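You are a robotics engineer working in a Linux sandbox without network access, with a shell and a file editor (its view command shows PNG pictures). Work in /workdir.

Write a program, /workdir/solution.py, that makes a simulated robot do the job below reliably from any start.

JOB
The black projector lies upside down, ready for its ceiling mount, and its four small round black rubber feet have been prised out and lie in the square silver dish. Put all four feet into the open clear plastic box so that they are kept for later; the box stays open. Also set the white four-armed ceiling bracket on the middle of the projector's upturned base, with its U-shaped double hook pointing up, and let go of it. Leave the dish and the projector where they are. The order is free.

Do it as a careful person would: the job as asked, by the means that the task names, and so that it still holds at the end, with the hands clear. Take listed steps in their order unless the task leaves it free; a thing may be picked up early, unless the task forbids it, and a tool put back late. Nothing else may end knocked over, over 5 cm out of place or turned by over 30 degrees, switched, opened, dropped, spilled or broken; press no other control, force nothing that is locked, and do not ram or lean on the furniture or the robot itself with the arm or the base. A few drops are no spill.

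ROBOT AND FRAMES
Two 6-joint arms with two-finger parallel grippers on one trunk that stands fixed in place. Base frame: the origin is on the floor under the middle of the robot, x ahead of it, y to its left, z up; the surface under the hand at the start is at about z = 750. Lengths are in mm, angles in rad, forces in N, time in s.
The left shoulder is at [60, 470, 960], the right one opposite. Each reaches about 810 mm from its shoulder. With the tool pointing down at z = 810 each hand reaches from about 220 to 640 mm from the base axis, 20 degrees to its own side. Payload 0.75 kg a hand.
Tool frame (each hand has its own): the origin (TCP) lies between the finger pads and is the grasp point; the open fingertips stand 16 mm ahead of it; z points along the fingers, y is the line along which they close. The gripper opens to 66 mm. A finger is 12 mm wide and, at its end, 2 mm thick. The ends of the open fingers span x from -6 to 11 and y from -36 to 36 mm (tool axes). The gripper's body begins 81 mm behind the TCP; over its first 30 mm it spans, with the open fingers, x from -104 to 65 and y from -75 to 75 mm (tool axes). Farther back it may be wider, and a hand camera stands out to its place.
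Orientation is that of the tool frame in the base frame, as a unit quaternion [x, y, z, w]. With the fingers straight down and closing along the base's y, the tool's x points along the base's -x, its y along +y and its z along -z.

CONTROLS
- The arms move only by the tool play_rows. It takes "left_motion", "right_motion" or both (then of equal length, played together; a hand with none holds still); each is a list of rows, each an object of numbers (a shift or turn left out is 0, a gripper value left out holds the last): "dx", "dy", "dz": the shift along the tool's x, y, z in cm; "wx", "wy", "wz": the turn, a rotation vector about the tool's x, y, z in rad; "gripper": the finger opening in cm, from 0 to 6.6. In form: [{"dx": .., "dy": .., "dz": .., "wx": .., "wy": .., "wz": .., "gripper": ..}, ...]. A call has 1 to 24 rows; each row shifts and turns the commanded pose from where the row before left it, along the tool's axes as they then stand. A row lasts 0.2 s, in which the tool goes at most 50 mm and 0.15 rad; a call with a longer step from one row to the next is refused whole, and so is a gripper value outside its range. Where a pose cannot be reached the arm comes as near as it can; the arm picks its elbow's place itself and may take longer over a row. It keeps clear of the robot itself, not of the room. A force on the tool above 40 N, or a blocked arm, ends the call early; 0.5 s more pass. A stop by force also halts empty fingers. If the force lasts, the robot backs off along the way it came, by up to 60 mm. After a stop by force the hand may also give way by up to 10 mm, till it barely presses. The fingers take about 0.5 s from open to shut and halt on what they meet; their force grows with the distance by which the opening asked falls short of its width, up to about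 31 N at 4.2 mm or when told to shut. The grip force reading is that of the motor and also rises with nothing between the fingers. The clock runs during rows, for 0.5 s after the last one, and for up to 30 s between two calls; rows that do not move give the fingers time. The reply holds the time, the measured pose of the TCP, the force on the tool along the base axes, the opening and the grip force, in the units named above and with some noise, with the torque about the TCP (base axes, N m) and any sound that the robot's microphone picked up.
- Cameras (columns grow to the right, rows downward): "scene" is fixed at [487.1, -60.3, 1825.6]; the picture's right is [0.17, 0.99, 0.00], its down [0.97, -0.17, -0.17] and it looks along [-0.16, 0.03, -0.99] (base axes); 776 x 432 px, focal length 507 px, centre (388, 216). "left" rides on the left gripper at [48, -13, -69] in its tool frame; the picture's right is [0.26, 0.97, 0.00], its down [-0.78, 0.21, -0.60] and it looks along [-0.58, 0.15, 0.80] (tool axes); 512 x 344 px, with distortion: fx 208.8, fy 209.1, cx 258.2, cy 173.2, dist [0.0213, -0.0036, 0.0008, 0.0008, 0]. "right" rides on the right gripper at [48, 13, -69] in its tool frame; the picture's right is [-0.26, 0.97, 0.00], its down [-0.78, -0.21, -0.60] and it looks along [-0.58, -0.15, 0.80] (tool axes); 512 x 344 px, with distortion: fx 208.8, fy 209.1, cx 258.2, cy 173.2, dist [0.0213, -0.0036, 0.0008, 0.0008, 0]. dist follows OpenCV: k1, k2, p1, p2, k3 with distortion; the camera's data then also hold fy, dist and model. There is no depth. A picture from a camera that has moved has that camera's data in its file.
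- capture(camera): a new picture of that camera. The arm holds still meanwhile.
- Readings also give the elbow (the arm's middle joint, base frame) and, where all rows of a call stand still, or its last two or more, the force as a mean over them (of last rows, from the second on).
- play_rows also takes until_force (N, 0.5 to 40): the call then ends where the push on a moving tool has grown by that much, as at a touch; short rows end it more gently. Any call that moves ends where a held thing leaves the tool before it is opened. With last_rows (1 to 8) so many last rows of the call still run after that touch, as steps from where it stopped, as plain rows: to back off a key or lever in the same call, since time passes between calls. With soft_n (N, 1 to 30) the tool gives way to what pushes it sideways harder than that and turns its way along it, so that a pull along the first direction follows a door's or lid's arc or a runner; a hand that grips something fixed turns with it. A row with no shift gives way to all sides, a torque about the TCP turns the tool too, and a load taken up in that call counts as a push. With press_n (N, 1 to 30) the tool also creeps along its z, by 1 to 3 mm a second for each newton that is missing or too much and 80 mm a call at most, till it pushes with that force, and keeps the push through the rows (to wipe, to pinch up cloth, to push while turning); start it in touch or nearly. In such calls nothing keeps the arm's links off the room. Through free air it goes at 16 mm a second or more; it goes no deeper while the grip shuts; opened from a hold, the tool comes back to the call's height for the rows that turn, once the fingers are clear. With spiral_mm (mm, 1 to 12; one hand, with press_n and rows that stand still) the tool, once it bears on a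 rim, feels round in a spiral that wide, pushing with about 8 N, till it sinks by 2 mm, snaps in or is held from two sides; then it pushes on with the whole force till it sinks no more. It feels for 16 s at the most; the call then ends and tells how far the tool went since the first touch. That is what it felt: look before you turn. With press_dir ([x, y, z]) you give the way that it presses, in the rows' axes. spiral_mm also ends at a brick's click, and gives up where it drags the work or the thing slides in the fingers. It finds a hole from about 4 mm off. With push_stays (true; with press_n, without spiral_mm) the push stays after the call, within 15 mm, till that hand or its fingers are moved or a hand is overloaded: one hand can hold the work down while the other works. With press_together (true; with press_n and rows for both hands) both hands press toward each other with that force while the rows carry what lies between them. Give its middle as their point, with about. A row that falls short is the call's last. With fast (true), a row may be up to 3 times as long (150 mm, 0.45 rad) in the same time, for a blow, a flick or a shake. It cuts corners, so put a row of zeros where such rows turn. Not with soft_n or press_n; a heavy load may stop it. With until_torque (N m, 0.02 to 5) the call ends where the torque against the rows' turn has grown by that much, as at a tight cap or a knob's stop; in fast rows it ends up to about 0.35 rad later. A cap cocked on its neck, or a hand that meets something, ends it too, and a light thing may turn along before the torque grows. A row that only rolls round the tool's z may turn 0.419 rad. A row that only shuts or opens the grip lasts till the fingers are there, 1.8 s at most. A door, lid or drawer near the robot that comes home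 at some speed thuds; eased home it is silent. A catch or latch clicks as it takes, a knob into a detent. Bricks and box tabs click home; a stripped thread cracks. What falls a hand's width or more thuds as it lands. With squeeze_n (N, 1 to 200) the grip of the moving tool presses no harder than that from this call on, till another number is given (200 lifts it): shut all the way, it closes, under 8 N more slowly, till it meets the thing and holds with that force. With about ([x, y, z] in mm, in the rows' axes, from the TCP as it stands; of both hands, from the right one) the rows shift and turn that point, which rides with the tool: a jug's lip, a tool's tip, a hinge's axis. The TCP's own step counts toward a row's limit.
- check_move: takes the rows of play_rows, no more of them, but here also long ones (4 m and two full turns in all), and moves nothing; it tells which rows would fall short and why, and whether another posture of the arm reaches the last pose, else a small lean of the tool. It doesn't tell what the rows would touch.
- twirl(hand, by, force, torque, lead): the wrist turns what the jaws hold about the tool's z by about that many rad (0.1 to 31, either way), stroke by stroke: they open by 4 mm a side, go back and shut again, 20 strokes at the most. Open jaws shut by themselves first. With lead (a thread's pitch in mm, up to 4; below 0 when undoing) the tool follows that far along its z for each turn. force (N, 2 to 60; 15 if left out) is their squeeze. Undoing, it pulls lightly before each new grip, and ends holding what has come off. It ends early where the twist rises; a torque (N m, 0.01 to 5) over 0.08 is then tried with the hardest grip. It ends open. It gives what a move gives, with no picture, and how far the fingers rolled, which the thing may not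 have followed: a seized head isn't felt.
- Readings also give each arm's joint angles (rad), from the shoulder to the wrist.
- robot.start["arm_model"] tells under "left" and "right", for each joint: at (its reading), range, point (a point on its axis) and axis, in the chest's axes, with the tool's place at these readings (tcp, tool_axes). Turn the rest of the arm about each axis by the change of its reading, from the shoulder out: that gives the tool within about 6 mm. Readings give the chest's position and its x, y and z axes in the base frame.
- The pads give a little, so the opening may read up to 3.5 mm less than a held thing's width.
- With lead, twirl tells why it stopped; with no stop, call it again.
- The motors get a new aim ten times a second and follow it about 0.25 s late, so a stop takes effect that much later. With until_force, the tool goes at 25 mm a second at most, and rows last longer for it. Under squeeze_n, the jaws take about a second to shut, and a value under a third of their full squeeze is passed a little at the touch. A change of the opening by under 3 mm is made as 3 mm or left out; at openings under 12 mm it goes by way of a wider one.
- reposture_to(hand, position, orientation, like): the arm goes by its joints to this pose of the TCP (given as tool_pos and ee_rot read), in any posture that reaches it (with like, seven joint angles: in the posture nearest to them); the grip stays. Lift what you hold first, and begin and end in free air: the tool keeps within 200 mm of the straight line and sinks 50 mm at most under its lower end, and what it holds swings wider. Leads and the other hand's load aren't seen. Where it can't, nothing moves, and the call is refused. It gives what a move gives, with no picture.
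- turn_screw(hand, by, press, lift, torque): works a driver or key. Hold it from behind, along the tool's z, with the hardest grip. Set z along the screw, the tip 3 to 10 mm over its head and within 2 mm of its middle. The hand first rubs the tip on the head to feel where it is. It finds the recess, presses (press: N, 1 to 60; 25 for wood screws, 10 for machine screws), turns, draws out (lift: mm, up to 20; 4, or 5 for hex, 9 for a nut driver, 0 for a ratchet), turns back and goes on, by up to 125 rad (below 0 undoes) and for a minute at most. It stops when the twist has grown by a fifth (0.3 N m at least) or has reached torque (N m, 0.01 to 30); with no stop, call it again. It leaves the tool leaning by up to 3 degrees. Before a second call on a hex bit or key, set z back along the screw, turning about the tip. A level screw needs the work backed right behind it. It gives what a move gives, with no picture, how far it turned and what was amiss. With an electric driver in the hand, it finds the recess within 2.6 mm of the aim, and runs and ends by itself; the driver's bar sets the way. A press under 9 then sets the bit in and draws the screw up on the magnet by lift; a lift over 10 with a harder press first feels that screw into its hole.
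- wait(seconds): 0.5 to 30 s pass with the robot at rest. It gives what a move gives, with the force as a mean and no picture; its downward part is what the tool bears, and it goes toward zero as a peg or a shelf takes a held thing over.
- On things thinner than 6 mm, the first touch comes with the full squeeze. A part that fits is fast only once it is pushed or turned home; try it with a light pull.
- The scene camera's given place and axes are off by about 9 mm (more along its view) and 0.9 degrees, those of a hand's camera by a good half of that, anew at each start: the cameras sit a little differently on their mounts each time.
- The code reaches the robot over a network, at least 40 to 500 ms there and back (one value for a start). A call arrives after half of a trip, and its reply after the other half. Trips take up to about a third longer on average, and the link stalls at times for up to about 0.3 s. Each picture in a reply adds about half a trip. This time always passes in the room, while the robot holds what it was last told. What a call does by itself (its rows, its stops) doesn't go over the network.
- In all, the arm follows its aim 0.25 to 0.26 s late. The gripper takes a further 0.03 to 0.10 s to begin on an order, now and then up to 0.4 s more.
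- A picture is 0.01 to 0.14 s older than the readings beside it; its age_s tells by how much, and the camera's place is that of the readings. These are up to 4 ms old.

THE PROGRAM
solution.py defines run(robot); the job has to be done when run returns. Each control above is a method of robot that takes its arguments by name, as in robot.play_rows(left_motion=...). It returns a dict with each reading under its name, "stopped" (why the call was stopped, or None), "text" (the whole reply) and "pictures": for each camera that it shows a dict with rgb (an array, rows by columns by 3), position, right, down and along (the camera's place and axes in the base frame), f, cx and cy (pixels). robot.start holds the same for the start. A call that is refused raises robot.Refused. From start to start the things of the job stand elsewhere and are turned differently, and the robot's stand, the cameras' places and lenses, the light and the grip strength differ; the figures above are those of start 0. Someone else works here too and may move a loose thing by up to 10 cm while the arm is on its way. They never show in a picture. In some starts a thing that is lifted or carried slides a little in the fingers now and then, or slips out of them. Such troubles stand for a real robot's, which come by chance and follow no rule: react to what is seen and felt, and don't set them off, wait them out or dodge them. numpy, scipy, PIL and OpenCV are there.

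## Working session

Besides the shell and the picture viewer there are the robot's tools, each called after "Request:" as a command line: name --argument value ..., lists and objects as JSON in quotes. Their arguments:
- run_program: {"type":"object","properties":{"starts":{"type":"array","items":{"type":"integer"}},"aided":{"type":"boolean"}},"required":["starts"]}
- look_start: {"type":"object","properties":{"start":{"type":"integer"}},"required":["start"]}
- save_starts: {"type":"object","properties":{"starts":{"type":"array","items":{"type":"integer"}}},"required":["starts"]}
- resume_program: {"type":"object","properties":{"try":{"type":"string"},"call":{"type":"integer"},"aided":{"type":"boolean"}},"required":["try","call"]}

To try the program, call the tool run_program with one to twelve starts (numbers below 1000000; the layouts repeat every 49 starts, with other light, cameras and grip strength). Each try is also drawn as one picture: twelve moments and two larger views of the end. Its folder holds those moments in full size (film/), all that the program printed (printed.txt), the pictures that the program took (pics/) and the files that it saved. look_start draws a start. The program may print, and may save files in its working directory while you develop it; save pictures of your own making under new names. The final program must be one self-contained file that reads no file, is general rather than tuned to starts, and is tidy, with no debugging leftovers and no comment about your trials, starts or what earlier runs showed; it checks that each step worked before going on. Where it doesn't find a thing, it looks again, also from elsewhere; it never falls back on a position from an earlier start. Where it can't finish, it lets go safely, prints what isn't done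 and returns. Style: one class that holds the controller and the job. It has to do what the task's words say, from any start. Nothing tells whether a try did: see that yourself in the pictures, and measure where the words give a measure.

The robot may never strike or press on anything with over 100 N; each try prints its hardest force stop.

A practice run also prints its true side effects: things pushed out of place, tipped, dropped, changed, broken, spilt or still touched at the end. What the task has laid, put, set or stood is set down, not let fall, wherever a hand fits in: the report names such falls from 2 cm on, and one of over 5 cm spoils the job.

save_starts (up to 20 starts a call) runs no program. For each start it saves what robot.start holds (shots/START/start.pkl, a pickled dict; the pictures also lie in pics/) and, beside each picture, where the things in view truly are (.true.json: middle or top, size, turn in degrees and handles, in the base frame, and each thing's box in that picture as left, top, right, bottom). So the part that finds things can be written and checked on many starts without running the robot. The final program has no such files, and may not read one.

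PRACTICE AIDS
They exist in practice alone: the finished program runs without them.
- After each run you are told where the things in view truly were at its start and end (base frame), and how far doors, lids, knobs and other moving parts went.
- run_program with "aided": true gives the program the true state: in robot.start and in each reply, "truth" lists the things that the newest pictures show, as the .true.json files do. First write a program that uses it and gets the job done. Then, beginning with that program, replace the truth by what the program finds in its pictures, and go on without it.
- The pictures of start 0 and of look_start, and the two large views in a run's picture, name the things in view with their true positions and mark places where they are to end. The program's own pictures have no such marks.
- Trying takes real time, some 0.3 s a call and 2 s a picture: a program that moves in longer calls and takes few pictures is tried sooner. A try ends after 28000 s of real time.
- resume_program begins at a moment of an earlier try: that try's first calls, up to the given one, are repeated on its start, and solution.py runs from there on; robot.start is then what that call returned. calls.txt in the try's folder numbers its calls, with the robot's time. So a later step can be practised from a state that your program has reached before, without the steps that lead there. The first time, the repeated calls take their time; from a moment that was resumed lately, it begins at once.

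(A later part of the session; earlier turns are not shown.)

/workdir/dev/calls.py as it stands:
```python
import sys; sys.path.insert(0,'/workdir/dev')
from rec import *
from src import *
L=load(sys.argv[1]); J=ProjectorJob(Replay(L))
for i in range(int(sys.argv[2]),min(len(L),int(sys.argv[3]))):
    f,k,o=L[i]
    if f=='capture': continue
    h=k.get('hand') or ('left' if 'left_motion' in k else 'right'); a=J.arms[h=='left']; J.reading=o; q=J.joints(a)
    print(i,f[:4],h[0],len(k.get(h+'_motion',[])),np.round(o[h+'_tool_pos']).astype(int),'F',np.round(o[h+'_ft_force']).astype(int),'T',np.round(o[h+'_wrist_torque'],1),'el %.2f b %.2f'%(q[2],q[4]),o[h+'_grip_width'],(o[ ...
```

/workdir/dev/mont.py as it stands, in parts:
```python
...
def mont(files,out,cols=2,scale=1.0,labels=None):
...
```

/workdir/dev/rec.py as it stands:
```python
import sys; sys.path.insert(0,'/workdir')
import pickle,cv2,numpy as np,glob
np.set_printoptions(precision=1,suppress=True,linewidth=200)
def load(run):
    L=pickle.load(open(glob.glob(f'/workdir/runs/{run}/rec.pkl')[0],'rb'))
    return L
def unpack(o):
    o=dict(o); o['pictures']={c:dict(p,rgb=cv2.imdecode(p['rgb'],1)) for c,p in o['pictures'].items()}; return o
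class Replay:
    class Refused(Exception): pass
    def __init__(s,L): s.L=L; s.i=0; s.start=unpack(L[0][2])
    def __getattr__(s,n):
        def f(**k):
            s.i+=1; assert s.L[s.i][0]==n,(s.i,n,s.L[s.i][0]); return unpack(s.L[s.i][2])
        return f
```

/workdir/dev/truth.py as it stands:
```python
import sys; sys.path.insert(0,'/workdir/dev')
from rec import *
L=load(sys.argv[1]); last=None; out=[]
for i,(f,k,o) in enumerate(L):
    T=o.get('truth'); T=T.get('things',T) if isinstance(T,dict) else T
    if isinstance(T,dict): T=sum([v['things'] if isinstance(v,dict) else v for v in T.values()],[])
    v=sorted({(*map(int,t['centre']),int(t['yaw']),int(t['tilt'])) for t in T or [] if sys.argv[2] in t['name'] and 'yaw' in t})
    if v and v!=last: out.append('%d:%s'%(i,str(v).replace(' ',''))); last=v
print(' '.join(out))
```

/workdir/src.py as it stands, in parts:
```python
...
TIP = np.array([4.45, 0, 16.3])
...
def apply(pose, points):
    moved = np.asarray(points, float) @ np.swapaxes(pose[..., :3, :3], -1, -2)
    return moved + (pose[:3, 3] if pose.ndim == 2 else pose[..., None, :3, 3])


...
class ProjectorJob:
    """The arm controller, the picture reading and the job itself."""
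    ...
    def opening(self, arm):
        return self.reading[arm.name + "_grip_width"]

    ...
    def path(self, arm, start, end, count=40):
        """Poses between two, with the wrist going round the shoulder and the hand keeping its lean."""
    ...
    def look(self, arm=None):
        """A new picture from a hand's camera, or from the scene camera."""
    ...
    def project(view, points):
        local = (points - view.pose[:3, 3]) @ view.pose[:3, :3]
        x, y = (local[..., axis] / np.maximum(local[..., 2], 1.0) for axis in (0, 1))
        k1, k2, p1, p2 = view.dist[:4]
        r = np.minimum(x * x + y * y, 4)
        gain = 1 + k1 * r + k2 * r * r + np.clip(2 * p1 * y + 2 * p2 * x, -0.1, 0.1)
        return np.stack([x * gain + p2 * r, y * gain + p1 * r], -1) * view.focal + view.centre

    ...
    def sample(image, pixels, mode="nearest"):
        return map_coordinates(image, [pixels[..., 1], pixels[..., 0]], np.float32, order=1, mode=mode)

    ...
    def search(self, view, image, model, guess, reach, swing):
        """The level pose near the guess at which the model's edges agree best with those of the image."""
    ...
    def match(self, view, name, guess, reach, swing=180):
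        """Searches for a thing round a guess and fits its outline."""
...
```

```bash
cd /workdir && python3 dev/truth.py 017_start17 dish; python3 dev/truth.py 017_start17 "food box"; for s in 14 4; do python3 dev/truth.py 017_start$s dish; done; grep -v "match\|feet_in(" runs/017_start17/trace.txt | cut -c1-150 | sed -n 1,110p | sed 's/lag \[\[.*//'
```

```text
0:[(330,-50,756,-90,0)] 17:[(332,-50,756,-90,0)] 41:[(331,-51,756,-90,0)] 42:[(331,-52,756,-90,0)] 66:[(332,-51,756,-90,0)] 67:[(333,-53,756,-90,0)] 68:[(333,-52,785,-90,1)] 69:[(365,-163,844,-43,2)] 72:[(356,-164,844,-3,3)] 74:[(370,-150,829,-42,2)] 75:[(368,-159,798,-38,43)] 76:[(368,-157,798,-38,43)] 77:[(367,-140,798,-39,44)] 78:[(366,-141,797,-45,43)] 79:[(366,-142,796,-49,43)] 80:[(369,-143,795,-56,43)] 81:[(373,-145,793,-65,43)] 126:[(373,-143,792,-68,43)] 127:[(370,-127,789,-87,50)] 128:[(371,-127,789,-87,50)] 129:[(370,-130,788,-87,47)]
0:[(360,-176,780,5,0)] 76:[(359,-174,780,5,0)] 77:[(358,-157,780,5,0)] 126:[(358,-155,780,5,0)] 127:[(357,-139,780,2,0)]
0:[(380,-50,756,-90,0)] 11:[(381,-50,756,-90,0)] 12:[(383,-53,756,-90,0)] 13:[(381,-54,756,-90,0)] 14:[(381,-55,756,-90,0)] 15:[(381,-54,756,-90,0)] 16:[(382,-56,756,-91,0)] 32:[(384,-58,756,-90,0)] 34:[(385,-57,756,-90,0)] 35:[(386,-58,756,-89,0)] 58:[(388,-60,756,-89,0)] 75:[(390,-62,756,-89,0)] 76:[(391,-62,756,-89,0)]
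0:[(330,0,756,-90,0)] 11:[(332,1,756,-90,0)] 12:[(328,2,756,-89,0)] 13:[(328,1,756,-89,0)] 34:[(325,3,756,-88,0)] 35:[(325,1,756,-88,0)] 36:[(325,2,756,-88,0)] 38:[(317,6,756,-88,0)] 48:[(314,8,756,-88,0)] 49:[(314,7,756,-88,0)] 51:[(314,8,756,-88,0)] 52:[(312,9,756,-88,0)] 67:[(313,10,756,-88,0)] 68:[(310,12,756,-89,0)] 69:[(308,11,756,-89,0)] 70:[(309,11,756,-89,0)] 71:[(307,13,756,-90,0)] 88:[(308,13,756,-89,0)] 89:[(309,13,756,-89,0)] 91:[(308,13,756,-89,0)] 92:[(309,14,756,-89,0)] 94:[(307,15,756,-89,0)]
  1 find(dish, box, bracket, projector) -> True
  1  survey() -> (projector, box, dish, bracket)
  1   move(R, <264.2 -611.5 1066.3 y-20.0 t0.0>) -> None err [0.2, -0.0, -0.8] rot 0.3 
  1    sync(R) -> None
  3   move(L, <264.2 611.5 1066.3 y20.0 t0.0>) -> None err [-0.2, -0.2, -0.8] rot 0.6 
  3    sync(L) -> None
  6   learn(viewS, projector) -> None now <444.6 223.7 750.0 y-49.0 t0.0> errs [0.0, -1.1, -16.9, 0.0, -0.0, 0.0]
  6   learn(viewS, box) -> None now <370.0 -189.5 750.0 y5.3 t0.0> errs [-0.0, -1.1, -17.1, 0.0, -0.0, 0.0]
  6   learn(viewS, dish) -> None now <339.4 -62.6 750.0 y0.2 t0.0> errs [0.0, -1.1, -16.8, 0.0, -0.0, 0.0]
  6   learn(viewS, bracket) -> None now <570.4 -160.8 750.0 y-45.7 t0.0> errs [0.0, -1.1, -16.9, -0.0, -0.1, 0.0]
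  6 stow_foot() -> False
  6  inspect(R, dish, (-10, 0, 100), 66.0) -> viewR
  6   move(R, <332.1 -69.3 861.5 y55.8 t0.0>) -> None err [0.2, -0.5, 0.3] rot 0.3 
  8   learn(viewR, dish) -> None now <333.6 -56.3 750.0 y0.4 t0.0> errs [-0.9, 0.3, 0.5, -3.0, 0.6, 1.0]
  8  pick_foot(R, [316.1, -39.7, 754.0]) -> True
  8   move(R, <315.4 -35.3 792.3 y99.2 t0.0>) -> None err [1.5, -1.0, -0.4] rot 0.1 
  9   settle(R, <315.4 -35.3 792.3 y99.2 t0.0>, 4.0) -> None
 10   learn(viewR, dish) -> None now <334.3 -55.7 750.0 y0.1 t0.0> errs [-0.7, 0.2, 0.6, -3.6, 0.6, 1.5]
 10   settle(R, <314.0 -33.5 778.3 y99.2 t0.0>, 1.6) -> None
 10    move(R, <314.0 -33.5 778.3 y99.2 t0.0>) -> None err [-0.0, 1.0, -0.4] rot 0.2 
 11   move(R, <314.0 -33.5 773.3 y99.2 t0.0>) -> None err [0.7, 1.1, 0.5] rot 0.2 
 12   grip(R, 14) -> 13.9
 13   touch_down(R, <314.0 -33.5 770.3 y99.2 t0.0>, 0.0) -> None
 13    move(R, <314.0 -33.5 772.3 y99.2 t0.0>) -> None err [1.4, 0.3, 1.0] rot 0.2 
 14    move(R, <314.0 -33.5 770.8 y99.2 t0.0>) -> None err [0.4, 0.5, 0.2] rot 0.3 
 15    move(R, <314.0 -33.5 769.3 y99.2 t0.0>) -> None err [0.5, 0.5, 2.3] rot 0.3 
 16    move(R, <314.0 -33.5 767.7 y99.2 t0.0>) -> None err [1.4, 2.2, 3.8] rot 0.7 
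 17   grip(R, 0) -> 9.0
 18   move(R, <315.3 -31.4 801.5 y99.3 t0.7>) -> None err [0.8, -0.7, -1.1] rot 0.1 
 19  put_foot(R) -> True
 19   inspect(R, box, (-10, 0, 50), 95.4) -> viewR
 19    move(R, <365.8 -192.8 860.0 y95.4 t0.0>) -> None err [1.6, 0.9, -1.5] rot 0.1 
 22    learn(viewS, box) -> None now <365.1 -182.8 750.0 y5.5 t0.0> errs [-2.3, -0.5, -17.7, -0.1, -0.3, -0.0]
 22    move(R, <372.3 -189.8 860.0 y135.4 t0.0>) -> None err [-0.5, -0.9, -0.1] rot 0.2 
 24    learn(viewR, box) -> None now <361.1 -181.3 750.0 y5.1 t0.0> errs [-0.4, 0.4, 0.0, -3.2, 0.8, 1.7]
 24   settle(R, <385.2 -182.1 845.3 y95.1 t0.0>, 3.0) -> None
 24    move(R, <385.2 -182.1 845.3 y95.1 t0.0>) -> None err [0.3, -0.4, 0.1] rot 0.1 
 25   lower(R, <385.2 -182.1 775.3 y95.1 t0.0>) -> None
 25    move(R, <385.2 -182.1 822.1 y95.1 t0.0>) -> None err [0.8, 0.0, 1.3] rot 0.4 
 26    move(R, <385.2 -182.1 798.7 y95.1 t0.0>) -> None err [0.6, 1.4, 0.4] rot 0.2 
 27    move(R, <385.2 -182.1 775.3 y95.1 t0.0>) -> None err [-0.8, -0.2, 0.2] rot 0.1 
 28   let_go(R) -> None
 28    grip(R, 18.0) -> 17.9
 29    move(R, <385.4 -182.3 850.9 y95.3 t0.2>) -> None err [1.0, -0.4, -0.6] rot 0.2 
 30 stow_foot() -> False
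 30  inspect(R, dish, (-10, 0, 100), 66.0) -> viewR
 30   move(R, <326.6 -60.8 861.5 y56.9 t0.0>) -> None err [-0.8, -0.3, 1.1] rot 0.1 
 32   learn(viewR, dish) -> None now <333.0 -52.3 750.0 y-0.1 t0.0> errs [-0.4, 0.4, 0.0, -2.9, 1.1, 1.4]
 32  pick_foot(R, [351.0, -34.5, 754.0]) -> True
 32   move(R, <355.1 -36.3 792.3 y-23.8 t0.0>) -> None err [-0.7, 1.1, -1.0] rot 0.3 
 33   settle(R, <355.1 -36.3 792.3 y-23.8 t0.0>, 4.0) -> None
 34   settle(R, <356.3 -38.3 778.3 y-23.8 t0.0>, 1.6) -> None
 34    move(R, <356.3 -38.3 778.3 y-23.8 t0.0>) -> None err [-0.9, 0.4, -0.8] rot 0.3 
 35   move(R, <356.3 -38.3 773.3 y-23.8 t0.0>) -> None err [-0.3, -0.4, 1.0] rot 0.2 
 36   grip(R, 14) -> 13.9
 37   touch_down(R, <356.3 -38.3 770.3 y-23.8 t0.0>, 0.0) -> None
 37    move(R, <356.3 -38.3 772.7 y-23.8 t0.0>) -> None err [1.2, 1.1, -0.3] rot 0.3 
 38    move(R, <356.3 -38.3 771.2 y-23.8 t0.0>) -> None err [0.4, 1.0, 0.5] rot 0.2 
 39    move(R, <356.3 -38.3 769.6 y-23.8 t0.0>) -> None err [0.5, 1.2, 1.6] rot 0.3 
 40    move(R, <356.3 -38.3 768.0 y-23.8 t0.0>) -> None err [0.6, 1.9, 3.2] rot 0.5 
 41   grip(R, 0) -> 8.8
 42   move(R, <356.9 -37.1 801.2 y-23.9 t0.4>) -> None err [0.4, 1.3, 1.0] rot 0.3 
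 43  put_foot(R) -> True
 43   inspect(R, box, (-10, 0, 50), 95.3) -> viewR
 43    move(R, <360.8 -191.2 860.0 y95.3 t0.0>) -> None err [-0.2, 0.4, 1.1] rot 0.1 
 47    learn(viewS, box) -> None now <359.9 -180.8 750.0 y5.4 t0.0> errs [-4.2, 0.8, -19.0, -0.2, -0.4, 0.2]
 47    move(R, <367.0 -187.8 860.0 y135.3 t0.0>) -> None err [-0.5, -1.1, -1.8] rot 0.3 
 49    learn(viewR, box) -> None now <359.9 -180.4 750.0 y5.4 t0.0> errs [-0.4, 0.5, -0.2, -2.9, 1.2, 1.3]
 49   settle(R, <335.7 -179.6 845.3 y95.4 t0.0>, 3.0) -> None
 49    move(R, <335.7 -179.6 845.3 y95.4 t0.0>) -> None err [-1.2, 0.8, 0.7] rot 0.3 
 50   lower(R, <335.7 -179.6 775.3 y95.4 t0.0>) -> None
 50    move(R, <335.7 -179.6 822.4 y95.4 t0.0>) -> None err [0.7, -0.6, 0.1] rot 0.2 
 51    move(R, <335.7 -179.6 798.9 y95.4 t0.0>) -> None err [-0.5, -1.1, 0.4] rot 0.3 
 52    move(R, <335.7 -179.6 775.3 y95.4 t0.0>) -> None err [0.1, -0.1, 0.3] rot 0.1 
 53   let_go(R) -> None
 53    grip(R, 18.0) -> 17.8
 54    move(R, <336.7 -180.0 850.6 y95.5 t0.3>) -> None err [0.8, -0.5, -0.2] rot 0.3 
 55 stow_foot() CUT something is in the way below the hand
 55  inspect(R, dish, (-10, 0, 100), 66.0) -> viewR
 55   move(R, <327.5 -59.9 861.5 y56.9 t0.0>) -> None err [-1.5, -0.0, -0.2] rot 0.2 
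 57   learn(viewR, dish) -> None now <333.0 -52.5 750.0 y-0.1 t0.0> errs [-0.4, 0.5, -0.2, -2.9, 1.1, 1.4]
 57  pick_foot(R, [314.3, -70.7, 754.0]) -> True
 57   move(R, <317.3 -67.4 792.3 y47.5 t0.0>) -> None err [0.0, -0.7, 1.1] rot 0.1 
 58   settle(R, <317.3 -67.4 792.3 y47.5 t0.0>, 4.0) -> None
 59   learn(viewR, dish) -> None now <331.1 -47.5 750.0 y-0.4 t0.0> errs [-0.4, 0.3, 0.3, -2.6, 0.8, 1.4]
 59   settle(R, <315.0 -67.9 778.3 y47.5 t0.0>, 1.6) -> None
 59    move(R, <315.0 -67.9 778.3 y47.5 t0.0>) -> None err [0.4, -0.3, -0.9] rot 0.2 
 60   move(R, <315.0 -67.9 773.3 y47.5 t0.0>) -> None err [1.1, 0.7, 1.2] rot 0.3 
 61   grip(R, 14) -> 13.9
 62   touch_down(R, <315.0 -67.9 770.3 y47.5 t0.0>, 0.0) -> None
 62    move(R, <315.0 -67.9 773.5 y47.5 t0.0>) -> None err [-0.0, -1.1, 0.5] rot 0.2 
 63    move(R, <315.0 -67.9 772.1 y47.5 t0.0>) -> None err [1.4, 1.1, 0.9] rot 0.5 
 64    move(R, <315.0 -67.9 770.7 y47.5 t0.0>) -> None err [1.5, 1.9, 1.4] rot 0.4 
 65    move(R, <315.0 -67.9 769.2 y47.5 t0.0>) -> None err [1.1, 2.1, 1.9] rot 0.6 
 66    move(R, <315.0 -67.9 767.8 y47.5 t0.0>) -> None err [1.4, 1.9, 3.3] rot 0.6 
 67   grip(R, 0) -> 9.0
 68   move(R, <316.1 -66.0 801.2 y47.4 t0.6>) -> None err [-0.1, 0.6, -1.1] rot 0.2 
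 69  put_foot(R) CUT something is in the way below the hand
 69   inspect(R, box, (-10, 0, 50), 95.2) -> viewR
 69    move(R, <359.5 -189.4 860.0 y95.2 t0.0>) -> None err [1.1, 1.4, -1.0] rot 0.2 
 72    learn(viewS, box) -> None now <358.1 -178.3 750.0 y6.9 t0.0> errs [-5.2, 1.0, -19.5, -0.2, -0.4, 0.3]
 72    move(R, <365.2 -185.3 860.0 y135.2 t0.0>) -> None err [0.1, -0.9, -0.6] rot 0.2 
 74    learn(viewR, box) -> None now <358.6 -178.8 750.0 y6.1 t0.0> errs [-0.3, 0.4, -0.0, -2.6, 0.9, 0.8]
 74   settle(R, <366.1 -173.9 845.3 y96.1 t0.0>, 3.0) -> None
 74    move(R, <366.1 -173.9 845.3 y96.1 t0.0>) -> None err [0.5, 1.0, -0.9] rot 0.2 
 75   lower(R, <366.1 -173.9 775.3 y96.1 t0.0>) CUT something is in the way below the hand
 75    move(R, <366.1 -173.9 821.4 y96.1 t0.0>) -> None err [0.4, 1.4, 0.4] rot 0.3 
 76    move(R, <366.1 -173.9 798.3 y96.1 t0.0>) -> None err [0.4, -0.2, 1.7] rot 0.2 
 77    move(R, <366.1 -173.9 775.3 y96.1 t0.0>) -> None err [2.5, 0.7, 8.3] rot 0.6 
 78 free_hand(R) -> None
```

View /workdir/runs/017_start17/film.png

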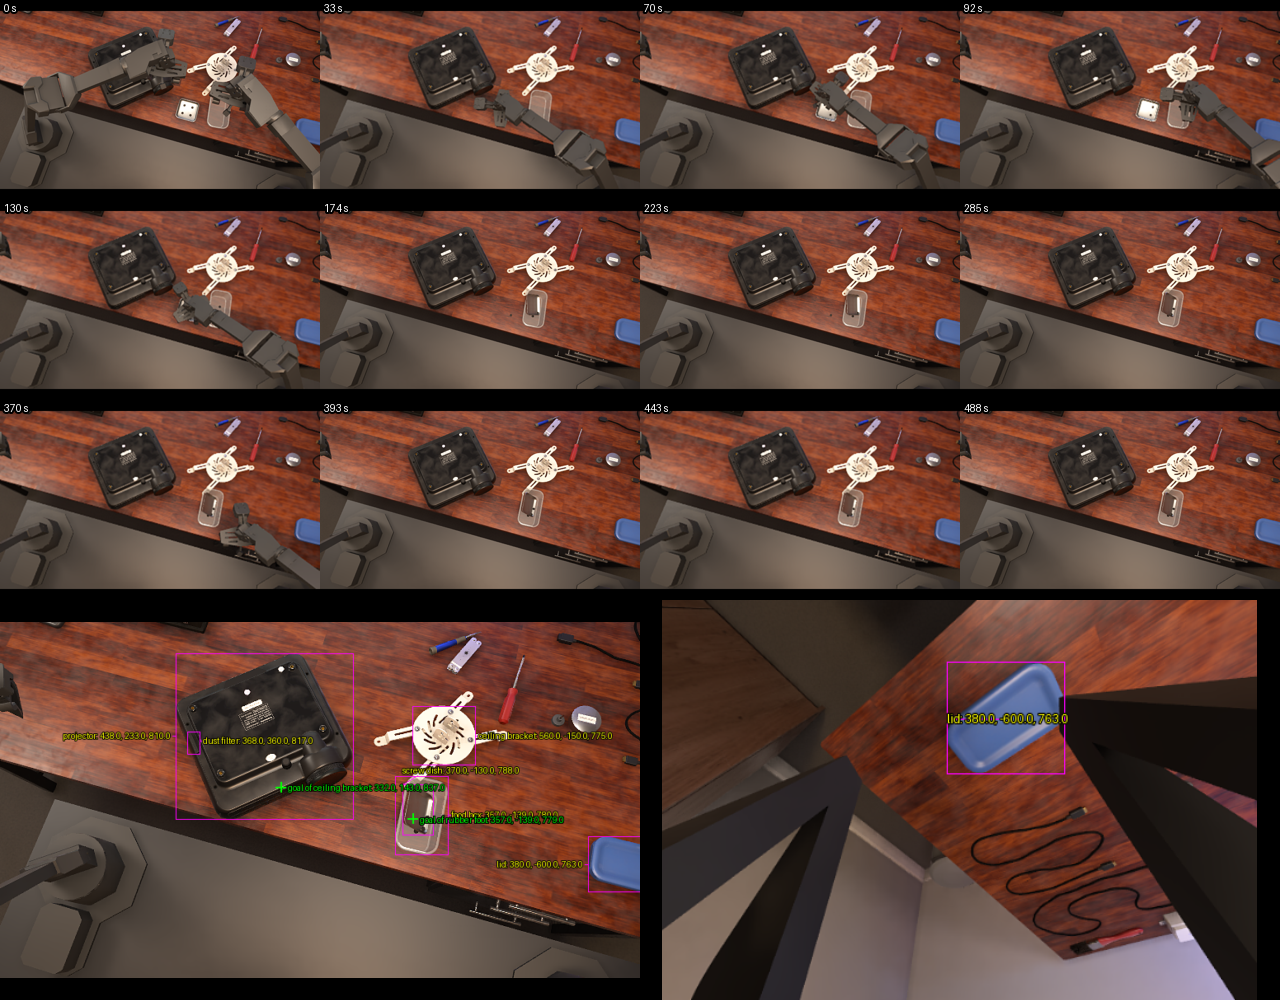

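```bash
cd /workdir && cat dev/rec.py dev/mont.py; python3 dev/calls.py 017_start17 57 76;  python3 dev/truth.py 017_start17 "rubber" | tr ' ' '\n' | awk -F: '$1>=58 && $1<=76'; ls runs/017_start17/pics | head -50 | tr '\n' ' '
```

```text
import sys; sys.path.insert(0,'/workdir')
import pickle,cv2,numpy as np,glob
np.set_printoptions(precision=1,suppress=True,linewidth=200)
def load(run):
    L=pickle.load(open(glob.glob(f'/workdir/runs/{run}/rec.pkl')[0],'rb'))
    return L
def unpack(o):
    o=dict(o); o['pictures']={c:dict(p,rgb=cv2.imdecode(p['rgb'],1)) for c,p in o['pictures'].items()}; return o
class Replay:
    class Refused(Exception): pass
    def __init__(s,L): s.L=L; s.i=0; s.start=unpack(L[0][2])
    def __getattr__(s,n):
        def f(**k):
            s.i+=1; assert s.L[s.i][0]==n,(s.i,n,s.L[s.i][0]); return unpack(s.L[s.i][2])
        return f
import sys,cv2,numpy as np
def mont(files,out,cols=2,scale=1.0,labels=None):
    ims=[cv2.imread(f) if isinstance(f,str) else f.copy() for f in files]
    h=max(i.shape[0] for i in ims); w=max(i.shape[1] for i in ims)
    rows=(len(ims)+cols-1)//cols
    M=np.zeros((rows*h,cols*w,3),np.uint8)
    for k,i in enumerate(ims):
        if labels is not None: cv2.putText(i,str(labels[k]),(4,16),0,0.55,(0,255,255),1)
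        M[k//cols*h:k//cols*h+i.shape[0],k%cols*w:k%cols*w+i.shape[1]]=i
    if scale!=1: M=cv2.resize(M,None,fx=scale,fy=scale,interpolation=cv2.INTER_CUBIC if scale>1 else cv2.INTER_AREA)
    cv2.imwrite(out,M)
if __name__=='__main__':
    mont(sys.argv[4:],sys.argv[1],int(sys.argv[2]),float(sys.argv[3]),[f[-28:] for f in sys.argv[4:]])
57 play r 6 [309 -59 797] F [-1  0 -1] T [-0.3  0.1  0.1] el 1.32 b 0.95 21.8 
59 play r 5 [309 -58 781] F [ 0 -1 -2] T [-0.2  0.   0. ] el 1.32 b 0.92 21.8 
60 play r 5 [310 -56 778] F [-4 -5 -2] T [ 0.4 -0.3  0. ] el 1.33 b 0.91 21.8 
61 play r 2 [310 -57 778] F [-6 -9 -2] T [ 0.3 -0.3  0. ] el 1.32 b 0.92 13.9 
62 play r 5 [309 -58 778] F [-3 -5 -1] T [-0. -0.  0.] el 1.33 b 0.92 13.9 
63 play r 5 [310 -56 777] F [-4 -6 -1] T [ 0.3 -0.2 -0. ] el 1.33 b 0.90 13.9 
64 play r 5 [310 -56 776] F [6 8 0] T [-0.4  0.2  0. ] el 1.32 b 0.90 13.9 
65 play r 5 [310 -56 775] F [-1 -1  1] T [ 0.3 -0.2  0. ] el 1.33 b 0.90 13.9 
66 play r 5 [310 -55 775] F [0 0 2] T [-0.1 -0.   0. ] el 1.33 b 0.90 13.9 
67 play r 2 [310 -55 775] F [1 0 1] T [-0.1  0.   0. ] el 1.33 b 0.90 9.0 
68 play r 6 [310 -55 804] F [ 4  5 -2] T [-0.3  0.2  0. ] el 1.32 b 0.96 9.0 
69 play r 13 [ 357 -177  863] F [ 7  6 -1] T [-0.3  0.2  0.1] el 1.59 b 0.98 9.0 
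72 play r 10 [ 362 -175  863] F [-4 -5 -4] T [ 0.4 -0.3 -0. ] el 1.56 b 1.00 9.0 
74 play r 19 [ 362 -163  848] F [ 4  4 -2] T [-0.1  0.2 -0. ] el 1.54 b 0.97 9.0 
75 play r 7 [ 362 -163  824] F [ 1  1 -2] T [-0.  -0.1  0. ] el 1.56 b 0.91 9.0 
66:[(313,-69,756,-90,0),(336,-181,757,27,0),(351,-69,756,-89,0),(383,-184,757,-97,0)]
67:[(312,-68,756,-90,1),(336,-181,757,27,0),(352,-70,756,-89,0),(383,-184,757,-97,0)]
68:[(312,-67,785,-90,0),(336,-181,757,27,0),(352,-70,785,-89,1),(383,-184,757,-97,0)]
69:[(336,-181,757,27,0),(361,-189,846,-42,1),(383,-184,757,-97,0),(390,-161,845,-41,2)]
71:[(336,-181,757,27,0),(361,-189,846,-42,2),(383,-184,757,-97,0),(390,-161,845,-41,2)]
72:[(336,-181,757,27,0),(370,-186,846,-3,2),(374,-146,844,-2,3),(383,-184,757,-97,0)]
74:[(336,-181,757,27,0),(367,-176,831,-42,2),(383,-184,757,-97,0),(395,-148,829,-41,2)]
75:[(336,-182,756,27,0),(365,-196,765,-150,47),(366,-176,807,-42,2),(383,-184,756,-97,0)]
76:[(335,-179,757,27,0),(365,-193,765,-150,47),(367,-178,786,-42,2),(383,-181,757,-97,0)]
000_left.json 000_left.png 000_right.json 000_right.png 000_scene.json 000_scene.png 007_scene.json 007_scene.png 010_right.json 010_right.png 012_right.json 012_right.png 026_right.json 026_right.png 027_scene.json 027_scene.png 029_right.json 029_right.png 040_right.json 040_right.png 043_right.json 043_right.png 059_right.json 059_right.png 060_scene.json 060_scene.png 062_right.json 062_right.png 073_right.json 073_right.png 075_right.json 075_right.png 090_right.json 090_right.png 091_scene.json 091_scene.png 093_right.json 093_right.png 105_right.json 105_right.png 106_scene.json 106_scene.png 108_scene.json 108_scene.png 110_right.json 110_right.png 114_scene.json 114_scene.png 116_right.json 116_right.png 
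```

```bash
cd /workdir && P=runs/017_start17/pics; python3 dev/mont.py /tmp/m.png 2 1.2 $P/075_right.png $P/090_right.png $P/026_right.png $P/029_right.png
```

```text
(no output)
```

View /tmp/m.png

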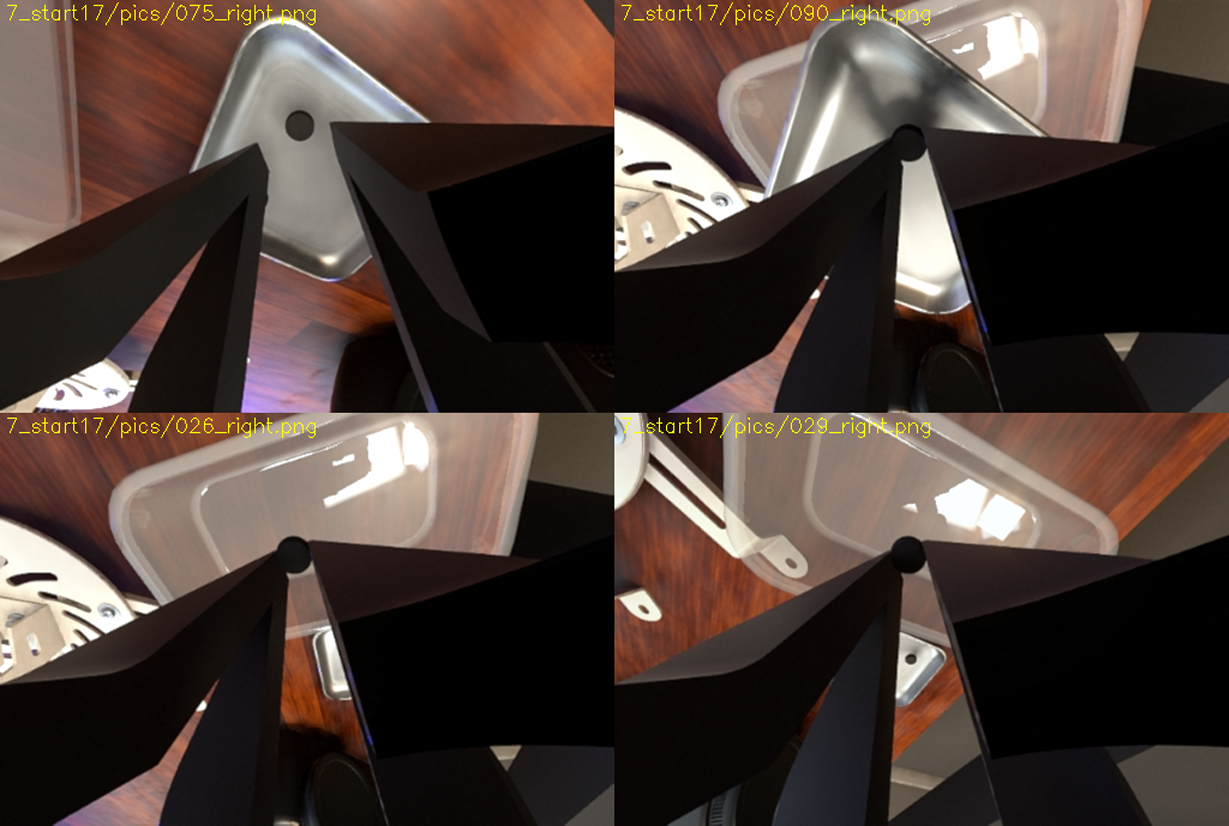

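```bash
cd /workdir && cat > dev/t_pick.py <<'EOF'
import sys,re; sys.path.insert(0,'/workdir/dev')
from rec import *
def things(o):
    T=o.get('truth'); T=T.get('things',T) if isinstance(T,dict) else T
    if isinstance(T,dict): T=sum([v['things'] if isinstance(v,dict) else v for v in T.values()],[])
    return T or []
if __name__=='__main__':
  for run in sys.argv[1:]:
    L=load(run); D={}
    for i,(f,k,o) in enumerate(L):
        d=[t['centre'] for t in things(o) if 'dish' in t['name']]
        D[i]=np.array(d[0]) if d else D.get(i-1,np.zeros(3))
    inside=False; out=''
    for l in open(f'/workdir/runs/{run}/trace.txt'):
        m=re.match(r'\s*(\d+) ( *)(\w+)',l)
        if not m: continue
        c,dep,n=int(m[1]),len(m[2]),m[3]
        if n=='pick_foot': inside=dep; out+='\n%d %s:'%(c,l.split('->')[-1].strip()); continue
        if inside is False: continue
        if dep<=inside: inside=False; continue
        dd=D[c]-D[c-1] if c in D else np.zeros(3); s=' D(%d,%d,%d)'%tuple(dd) if dd.any() else ''
        if n=='move':
            z=float(re.search(r'<\S+ \S+ (\S+) y\S+ t(\S+)>',l)[1]); e=re.search(r'err (\[.*?\])',l); e=eval(e[1]) if e else [0,0,0]
            if out.endswith(':'): out+=' t'+re.search(r' t(\S+)>',l)[1]
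            out+=' %.1f>%.1f%s'%(z-770.3,z+e[2]-770.3,s)
        if n=='grip': out+=' G%s%s'%(l.split('->')[-1].strip(),s)
    print(run,out)
EOF
python3 dev/t_pick.py 017_start4 017_start14 017_start7 017_start17
```

```text
017_start4 
8 True: t20.0 22.5>21.0 8.5>9.5 3.5>10.0 D(2,1,0) G14.6 D(-4,1,0) 8.0>10.2 D(0,-1,0) 6.2>8.8 4.5>9.7 G8.9 39.8>39.6
29 False: t20.0 22.5>24.2 8.5>10.2 8.5>9.2 3.5>9.3 G13.8 D(-3,2,0) 7.6>8.8 D(0,-2,0) 6.0>9.2 D(0,1,0) 4.3>8.8 G0.0 D(-8,4,0) 38.8>39.7
44 True: t20.0 22.5>21.6 8.5>9.1 3.5>8.5 G14.0 D(-3,2,0) 6.7>8.8 D(0,-1,0) 5.1>8.2 3.4>8.4 D(0,1,0) G8.9 D(-2,1,0) 38.3>38.9
64 True: t10.0 22.5>24.6 8.5>8.4 3.5>7.4 D(1,1,0) G14.3 D(-3,2,0) 5.9>8.2 D(-2,-1,0) 4.3>8.2 D(1,0,0) G8.9 D(-2,2,0) 37.8>37.2
86 True: t7.5 22.4>24.1 8.4>9.4 D(1,0,0) 3.4>8.8 D(1,0,0) G14.3 7.2>8.9 D(-1,0,0) 5.6>7.9 D(1,1,0) 4.0>8.0 G8.9 D(-2,1,0) 38.0>37.8
017_start14 
8 True: t0.0 22.0>24.3 8.0>9.8 3.0>9.2 D(1,0,0) G14.0 D(2,-3,0) 7.5>9.5 D(-2,-1,0) 5.9>9.0 D(0,-1,0) 4.2>8.9 D(0,1,0) G9.0 D(1,-2,0) 39.0>38.5
28 True: t0.0 22.0>23.2 8.0>8.4 3.0>3.8 G13.8 D(2,-2,0) 2.3>3.8 0.8>4.3 D(1,1,0) G9.0 D(1,-1,0) 34.4>35.9
48 True: t0.0 22.0>21.6 8.0>7.4 8.0>6.7 8.0>9.0 3.0>6.3 G14.0 4.8>5.3 3.2>5.3 1.6>5.2 G9.0 D(2,-2,0) 35.3>33.1
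70 True: t0.0 22.0>22.9 22.0>20.1 8.0>8.3 3.0>2.2 G13.8 D(2,-2,0) 0.9>4.9 D(1,0,0) G9.0 34.9>39.5
017_start7 
8 True: t0.0 22.0>18.9 8.0>9.5 8.0>9.5 8.0>6.4 3.0>3.9 G14.5 2.5>4.2 1.0>2.9 -0.4>1.8 -1.9>1.2 G8.8 D(2,-1,0) 30.8>27.3
31 True: t0.0 22.0>22.4 22.0>21.6 8.0>6.2 3.0>2.6 G13.9 1.3>2.6 -0.1>1.2 D(0,-1,0) -1.4>0.8 D(-1,0,0) -2.8>1.2 G8.8 D(2,-1,0) 31.3>31.8
54 True: t0.0 22.0>22.2 8.0>8.2 3.0>3.9 G14.3 2.6>3.3 1.2>0.9 D(-1,0,0) -0.2>1.6 -1.5>2.1 D(1,0,0) G8.8 32.1>33.2
75 True: t0.0 22.0>22.1 8.0>7.8 3.0>3.8 G14.3 2.5>2.7 1.2>1.4 -0.1>1.4 -1.3>1.1 D(-1,0,0) -2.6>1.0 D(1,1,0) G8.7 D(-2,1,0) 31.5>31.9
017_start17 
8 True: t0.0 22.0>21.6 8.0>7.6 3.0>3.5 G13.9 2.0>3.0 0.5>0.7 -1.0>1.3 -2.6>1.2 G9.0 D(2,0,0) 31.2>30.1
32 True: t0.0 22.0>21.0 8.0>7.2 3.0>4.0 G13.9 2.4>2.1 0.9>1.4 -0.7>0.9 -2.3>0.9 G8.8 D(-1,-1,0) 30.9>31.9 D(0,-1,0)
57 True: t0.0 22.0>23.1 8.0>7.1 3.0>4.2 G13.9 3.2>3.7 1.8>2.7 0.4>1.8 -1.1>0.8 -2.5>0.8 D(1,1,0) G9.0 D(1,-2,0) 30.9>29.8 D(0,1,29)
106 True: t0.0 22.0>23.5 8.0>9.5 3.0>4.2 G13.9 2.3>3.0 0.9>1.1 -0.5>0.7 -2.0>-0.3 -3.4>-1.7 -4.8>-0.8 G9.0 29.2>23.8
```

```bash
cd /workdir && for s in 4 14; do grep "viewR, dish" runs/017_start$s/trace.txt | sed 's/match(viewR, dish, <[^>]*>/m/' | cut -c1-130 | head -24; done; P=runs/017_start4/pics; ls $P/*right.png | head -8 | tr '\n' ' '
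```

```text
  8   m, 20, 10) -> fit(<334.8 -2.1 740.5 y1.4 t0.6> 0.92/0.94)
  8   learn(viewR, dish) -> None now <336.4 -1.9 750.0 y0.5 t0.0> errs [-0.2, -0.8, -0.3, 0.2, 0.8, 0.6]
 10   m, 20, 10) -> fit(<339.4 0.1 750.5 y0.5 t0.4> 0.44/0.45)
 10   learn(viewR, dish) -> None now <337.9 -0.0 750.0 y0.3 t0.0> errs [-0.1, -0.9, 0.0, -0.1, 0.5, 1.2]
 29   m, 20, 10) -> fit(<336.2 0.2 750.3 y0.7 t0.4> 0.94/0.95)
 29   learn(viewR, dish) -> None now <338.5 0.7 750.0 y0.5 t0.0> errs [-0.1, -0.6, -0.9, -0.3, 0.9, 1.5]
 31   m, 20, 10) -> fit(<338.8 4.2 751.3 y1.1 t0.5> 0.55/0.57)
 31   learn(viewR, dish) -> None now <336.8 2.6 750.0 y0.7 t0.0> errs [-0.1, -0.7, -0.5, -0.1, 0.9, 1.7]
 44   m, 20, 10) -> fit(<324.1 5.2 750.6 y1.5 t0.2> 0.87/0.88)
 44   learn(viewR, dish) -> None now <324.3 5.3 750.0 y1.6 t0.0> errs [-0.1, -0.7, -0.5, -0.1, 0.8, 1.7]
 46   m, 20, 10) -> fit(<325.2 7.6 750.6 y2.1 t0.5> 0.54/0.55)
 46   learn(viewR, dish) -> None now <324.0 6.3 750.0 y1.9 t0.0> errs [-0.1, -0.8, -0.3, -0.0, 0.8, 1.8]
 64   m, 20, 10) -> fit(<318.9 8.3 750.5 y1.4 t0.2> 0.88/0.89)
 64   learn(viewR, dish) -> None now <322.2 7.9 750.0 y1.3 t0.0> errs [-0.1, -0.6, -0.7, -0.5, 0.7, 2.0]
 66   m, 20, 10) -> fit(<321.5 9.7 751.2 y1.9 t0.3> 0.54/0.54)
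 66   learn(viewR, dish) -> None now <320.9 8.6 750.0 y1.7 t0.0> errs [-0.1, -0.6, -0.5, -0.4, 0.8, 2.1]
 86   m, 20, 10) -> fit(<316.4 11.7 750.2 y-0.3 t0.2> 0.93/0.94)
 86   learn(viewR, dish) -> None now <319.6 10.4 750.0 y0.3 t0.0> errs [-0.2, -0.5, -0.7, -0.9, 0.8, 1.8]
 88   m, 20, 10) -> fit(<318.0 11.6 749.9 y-0.0 t0.5> 0.46/0.48)
 88   learn(viewR, dish) -> None now <318.6 11.6 750.0 y0.2 t0.0> errs [-0.2, -0.5, -0.8, -0.9, 0.7, 1.7]
  8   m, 20, 10) -> fit(<388.8 -56.3 737.7 y4.1 t2.2> 0.99/0.99)
  8   learn(viewR, dish) -> None now <382.3 -45.3 750.0 y0.7 t0.0> errs [0.0, -0.9, -0.7, 2.4, 0.7, 2.6]
 10   m, 20, 10) -> fit(<381.3 -46.7 750.1 y0.6 t0.2> 0.40/0.40)
 10   learn(viewR, dish) -> None now <380.6 -46.4 750.0 y0.6 t0.0> errs [0.1, -1.0, -0.6, 2.4, 0.6, 2.7]
 28   m, 20, 10) -> fit(<382.0 -52.9 756.7 y-0.4 t0.8> 0.96/0.96)
 28   learn(viewR, dish) -> None now <378.6 -55.5 750.0 y-0.4 t0.0> errs [-0.2, -0.2, -1.3, 2.5, 1.8, 2.3]
 30   m, 20, 10) -> fit(<381.2 -54.6 751.9 y-0.7 t0.4> 0.42/0.43)
 30   learn(viewR, dish) -> None now <380.3 -55.7 750.0 y-0.6 t0.0> errs [-0.2, -0.1, -1.3, 2.4, 2.0, 2.3]
 48   m, 20, 10) -> fit(<382.6 -59.1 751.3 y1.1 t0.3> 0.96/0.96)
 48   learn(viewR, dish) -> None now <380.6 -57.2 750.0 y0.6 t0.0> errs [-0.1, -0.3, -0.7, 2.4, 1.2, 2.6]
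 50   m, 20, 10) -> fit(<386.2 -56.3 745.8 y0.2 t0.2> 0.42/0.48)
 50   learn(viewR, dish) -> None now <384.8 -56.6 750.0 y0.6 t0.0> errs [-0.0, -0.6, -0.4, 2.4, 1.1, 2.4]
 70   m, 20, 10) -> fit(<380.9 -59.7 751.3 y1.2 t0.2> 0.96/0.96)
 70   learn(viewR, dish) -> None now <382.7 -58.4 750.0 y1.3 t0.0> errs [-0.0, -0.7, 0.0, 2.3, 0.5, 2.2]
 73   m, 20, 10) -> fit(<383.5 -59.0 752.2 y1.6 t0.0> 0.58/0.58)
 73   learn(viewR, dish) -> None now <383.8 -58.8 750.0 y1.6 t0.0> errs [-0.1, -0.6, -0.1, 2.4, 0.4, 2.1]
runs/017_start4/pics/000_right.png runs/017_start4/pics/009_right.png runs/017_start4/pics/011_right.png runs/017_start4/pics/024_right.png runs/017_start4/pics/036_right.png runs/017_start4/pics/038_right.png runs/017_start4/pics/055_right.png runs/017_start4/pics/058_right.png 
```

```bash
cd /workdir && cat > dev/t_mount.py <<'EOF'
import sys; sys.path.insert(0,'/workdir/dev')
from rec import *
from src import *
class One:
    def __init__(s,st): s.start=st
    def capture(s,camera): return s.next
for run in sys.argv[1:]:
    L=load(run); R=One(unpack(L[0][2])); J=ProjectorJob(R); out={'right':[],'left':[]}
    for i,(f,k,o) in enumerate(L):
        if f!='capture':
            J.reading=o; continue
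        if k['camera']=='scene': continue
        a=J.arms[k['camera']=='left']
        if J.opening(a)<60: continue
        a.mount_share=0; a.mount=a.given_mount; R.next=unpack(o); v=J.look(a)
        d=a.mount[:3,3]-a.given_mount[:3,3]
        tip=apply(a.given_mount@np.linalg.inv(a.mount),TIP)-TIP
        out[a.name].append('%d:%.2f(%.1f %.1f %.1f)'%(i,a.mount_share,*tip))
    for n in out: print(run,n[0],' '.join(out[n][:7]))
EOF
python3 dev/t_mount.py 017_start4 017_start14 017_start7 017_start17
```

```text
017_start4 r 7:0.71(4.3 3.3 -3.1) 28:0.70(4.3 3.3 -3.1) 43:0.73(4.2 3.1 -2.0) 63:0.71(4.3 3.2 -2.9) 85:0.71(4.4 3.2 -2.8) 108:0.90(1.7 0.4 3.5) 112:0.97(1.7 0.4 3.6)
017_start4 l 142:0.93(5.7 3.4 -7.1)
017_start14 r 7:0.86(8.2 2.6 -8.6) 27:0.90(5.9 -1.2 -0.8) 47:0.89(5.9 -1.2 -0.8) 69:0.91(6.0 -1.2 -0.9) 88:0.97(5.9 -1.2 -0.6) 92:0.89(5.8 -1.2 -0.6)
017_start14 l 121:0.89(0.8 -5.6 -3.1)
017_start7 r 7:0.94(-1.7 4.2 -1.9) 30:0.93(-1.7 4.2 -1.9) 53:0.91(-1.7 4.2 -1.9) 74:0.91(-1.7 4.2 -1.9) 96:0.91(-1.7 4.2 -2.1) 100:0.84(-1.8 4.1 -1.7)
017_start7 l 132:0.96(-8.2 1.4 7.0)
017_start17 r 7:0.77(16.1 0.5 -14.0) 31:0.84(16.1 0.5 -14.0) 56:0.84(16.0 0.5 -13.9) 83:0.84(16.1 0.5 -14.0) 88:0.66(16.0 0.5 -14.0) 93:0.71(16.1 0.5 -13.9) 97:0.76(16.1 0.5 -14.1)
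017_start17 l 
```

```bash
cd /workdir && cat > dev/t_mount2.py <<'EOF'
import sys; sys.path.insert(0,'/workdir/dev')
from rec import *
from src import *
from mont import mont
class One:
    def __init__(s,st): s.start=st
    def capture(s,camera): return s.next
ims=[];lab=[]
for spec in sys.argv[1:]:
    run,i=spec.split(':'); i=int(i)
    L=load(run); R=One(unpack(L[0][2])); J=ProjectorJob(R)
    J.reading=[o for f,k,o in L[:i] if f!='capture'][-1]; f,k,o=L[i]; a=J.arms[k['camera']=='left']; R.next=unpack(o)
    keep={}; fe=J.fit_edges
    def g(view,image,points,tangents,pose,spread,bloom=0.0):
        r=fe(view,image,points,tangents,pose,spread,bloom)
        if r.matched>=keep.get('m',0): keep.update(m=r.matched,px=J.project(view,apply(r.pose,points)))
        return r
    J.fit_edges=g; J.look(a)
    im=np.ascontiguousarray(np.uint8(255*(R.next['pictures'][a.name]['rgb'][...,::-1]/255.)**0.6)); im=cv2.resize(im,None,fx=1.5,fy=1.5)
    for p in keep['px']: cv2.circle(im,tuple(np.int32((p+.5)*1.5)),1,(0,255,0),-1)
    ims.append(im); lab.append('%s %.2f'%(spec,keep['m']))
mont(ims,'/tmp/m.png',2,1,lab)
EOF
python3 dev/t_mount2.py 017_start4:7 017_start4:112 017_start14:7 017_start17:7
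```

```text
(no output)
```

View /tmp/m.png

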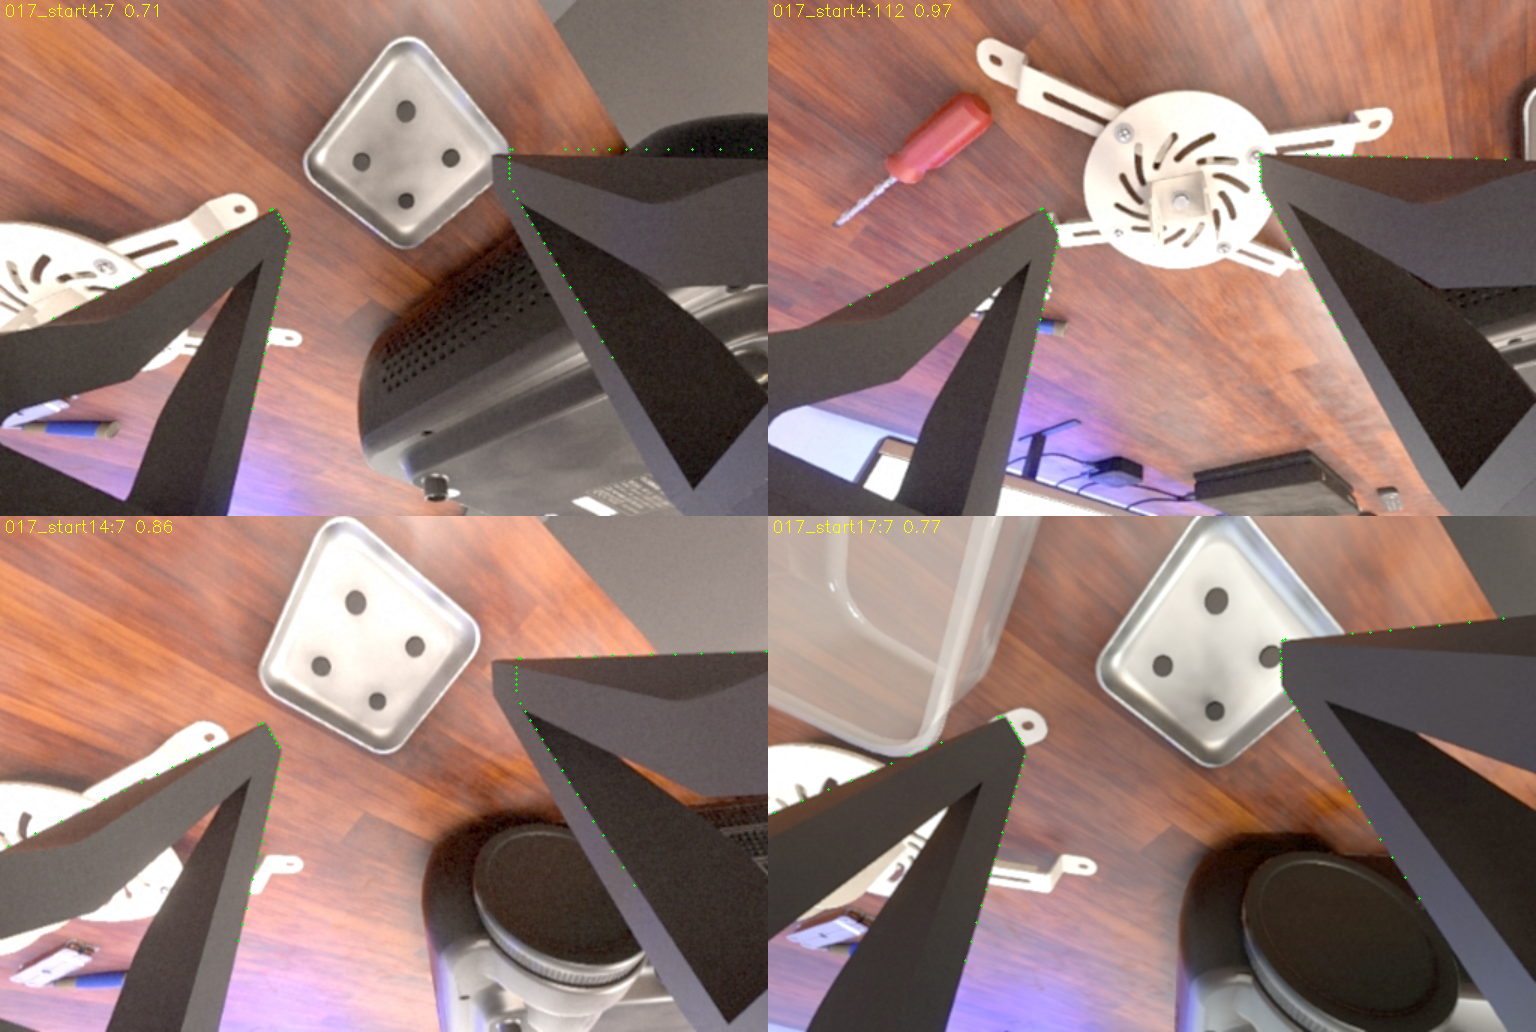

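```bash
cd /workdir && cat > /tmp/t.py <<'EOF'
import sys; sys.path.insert(0,'/workdir/dev')
from rec import *
from src import *
class One:
    def __init__(s,st): s.start=st
    def capture(s,camera): return s.next
for spec in '017_start4:112 017_start14:88 017_start17:31 017_start7:7 017_start7:132 017_start4:142'.split():
    run,i=spec.split(':'); i=int(i)
    L=load(run); R=One(unpack(L[0][2])); J=ProjectorJob(R)
    J.reading=[o for f,k,o in L[:i] if f!='capture'][-1]; f,k,o=L[i]; a=J.arms[k['camera']=='left']; R.next=unpack(o)
    v=J.look(a); v.pose=a.mount; out=[]
    for side in (-1,1):
        way=np.array([-0.358,0.097*side,-1]); r=[]
        for stop in (18,24,30,38,45):
            dx=np.arange(1.5,9,0.05); P=np.array([-0.63,side*J.opening(a)/2,TIP[2]])+stop*way+np.outer(dx,[1,0,0])
            s=J.sample(v.light,J.project(v,P)); d=s[:-16]-s[16:]; k=np.abs(d).argmax(); r.append('%.2f/%d'%(dx[k+8],d[k]))
        out.append(' '.join(r))
    print(spec,a.name,' | '.join(out))
EOF
python3 /tmp/t.py
```

```text
017_start4:112 right 1.90/1 8.55/2 7.80/2 1.90/3 8.00/2 | 1.90/4 1.90/5 1.90/6 1.90/6 1.90/5
017_start14:88 right 2.20/2 8.30/3 2.65/3 5.55/3 5.60/2 | 1.90/11 1.90/7 1.90/10 1.90/5 2.55/4
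017_start17:31 right 3.80/1 4.75/-1 1.90/2 2.45/0 7.15/1 | 1.90/2 1.90/1 3.45/1 2.65/1 1.90/1
017_start7:7 right 1.90/5 1.90/3 6.10/2 7.45/3 6.85/-2 | 1.90/4 1.90/5 3.25/3 1.90/3 5.55/-2
017_start7:132 left 1.90/6 8.55/3 1.90/3 1.90/6 1.90/4 | 1.90/5 1.90/5 1.90/3 1.90/4 1.90/4
017_start4:142 left 1.90/8 1.90/6 1.90/7 1.90/6 1.90/4 | 1.90/2 1.90/1 6.15/0 1.90/0 5.15/0
```

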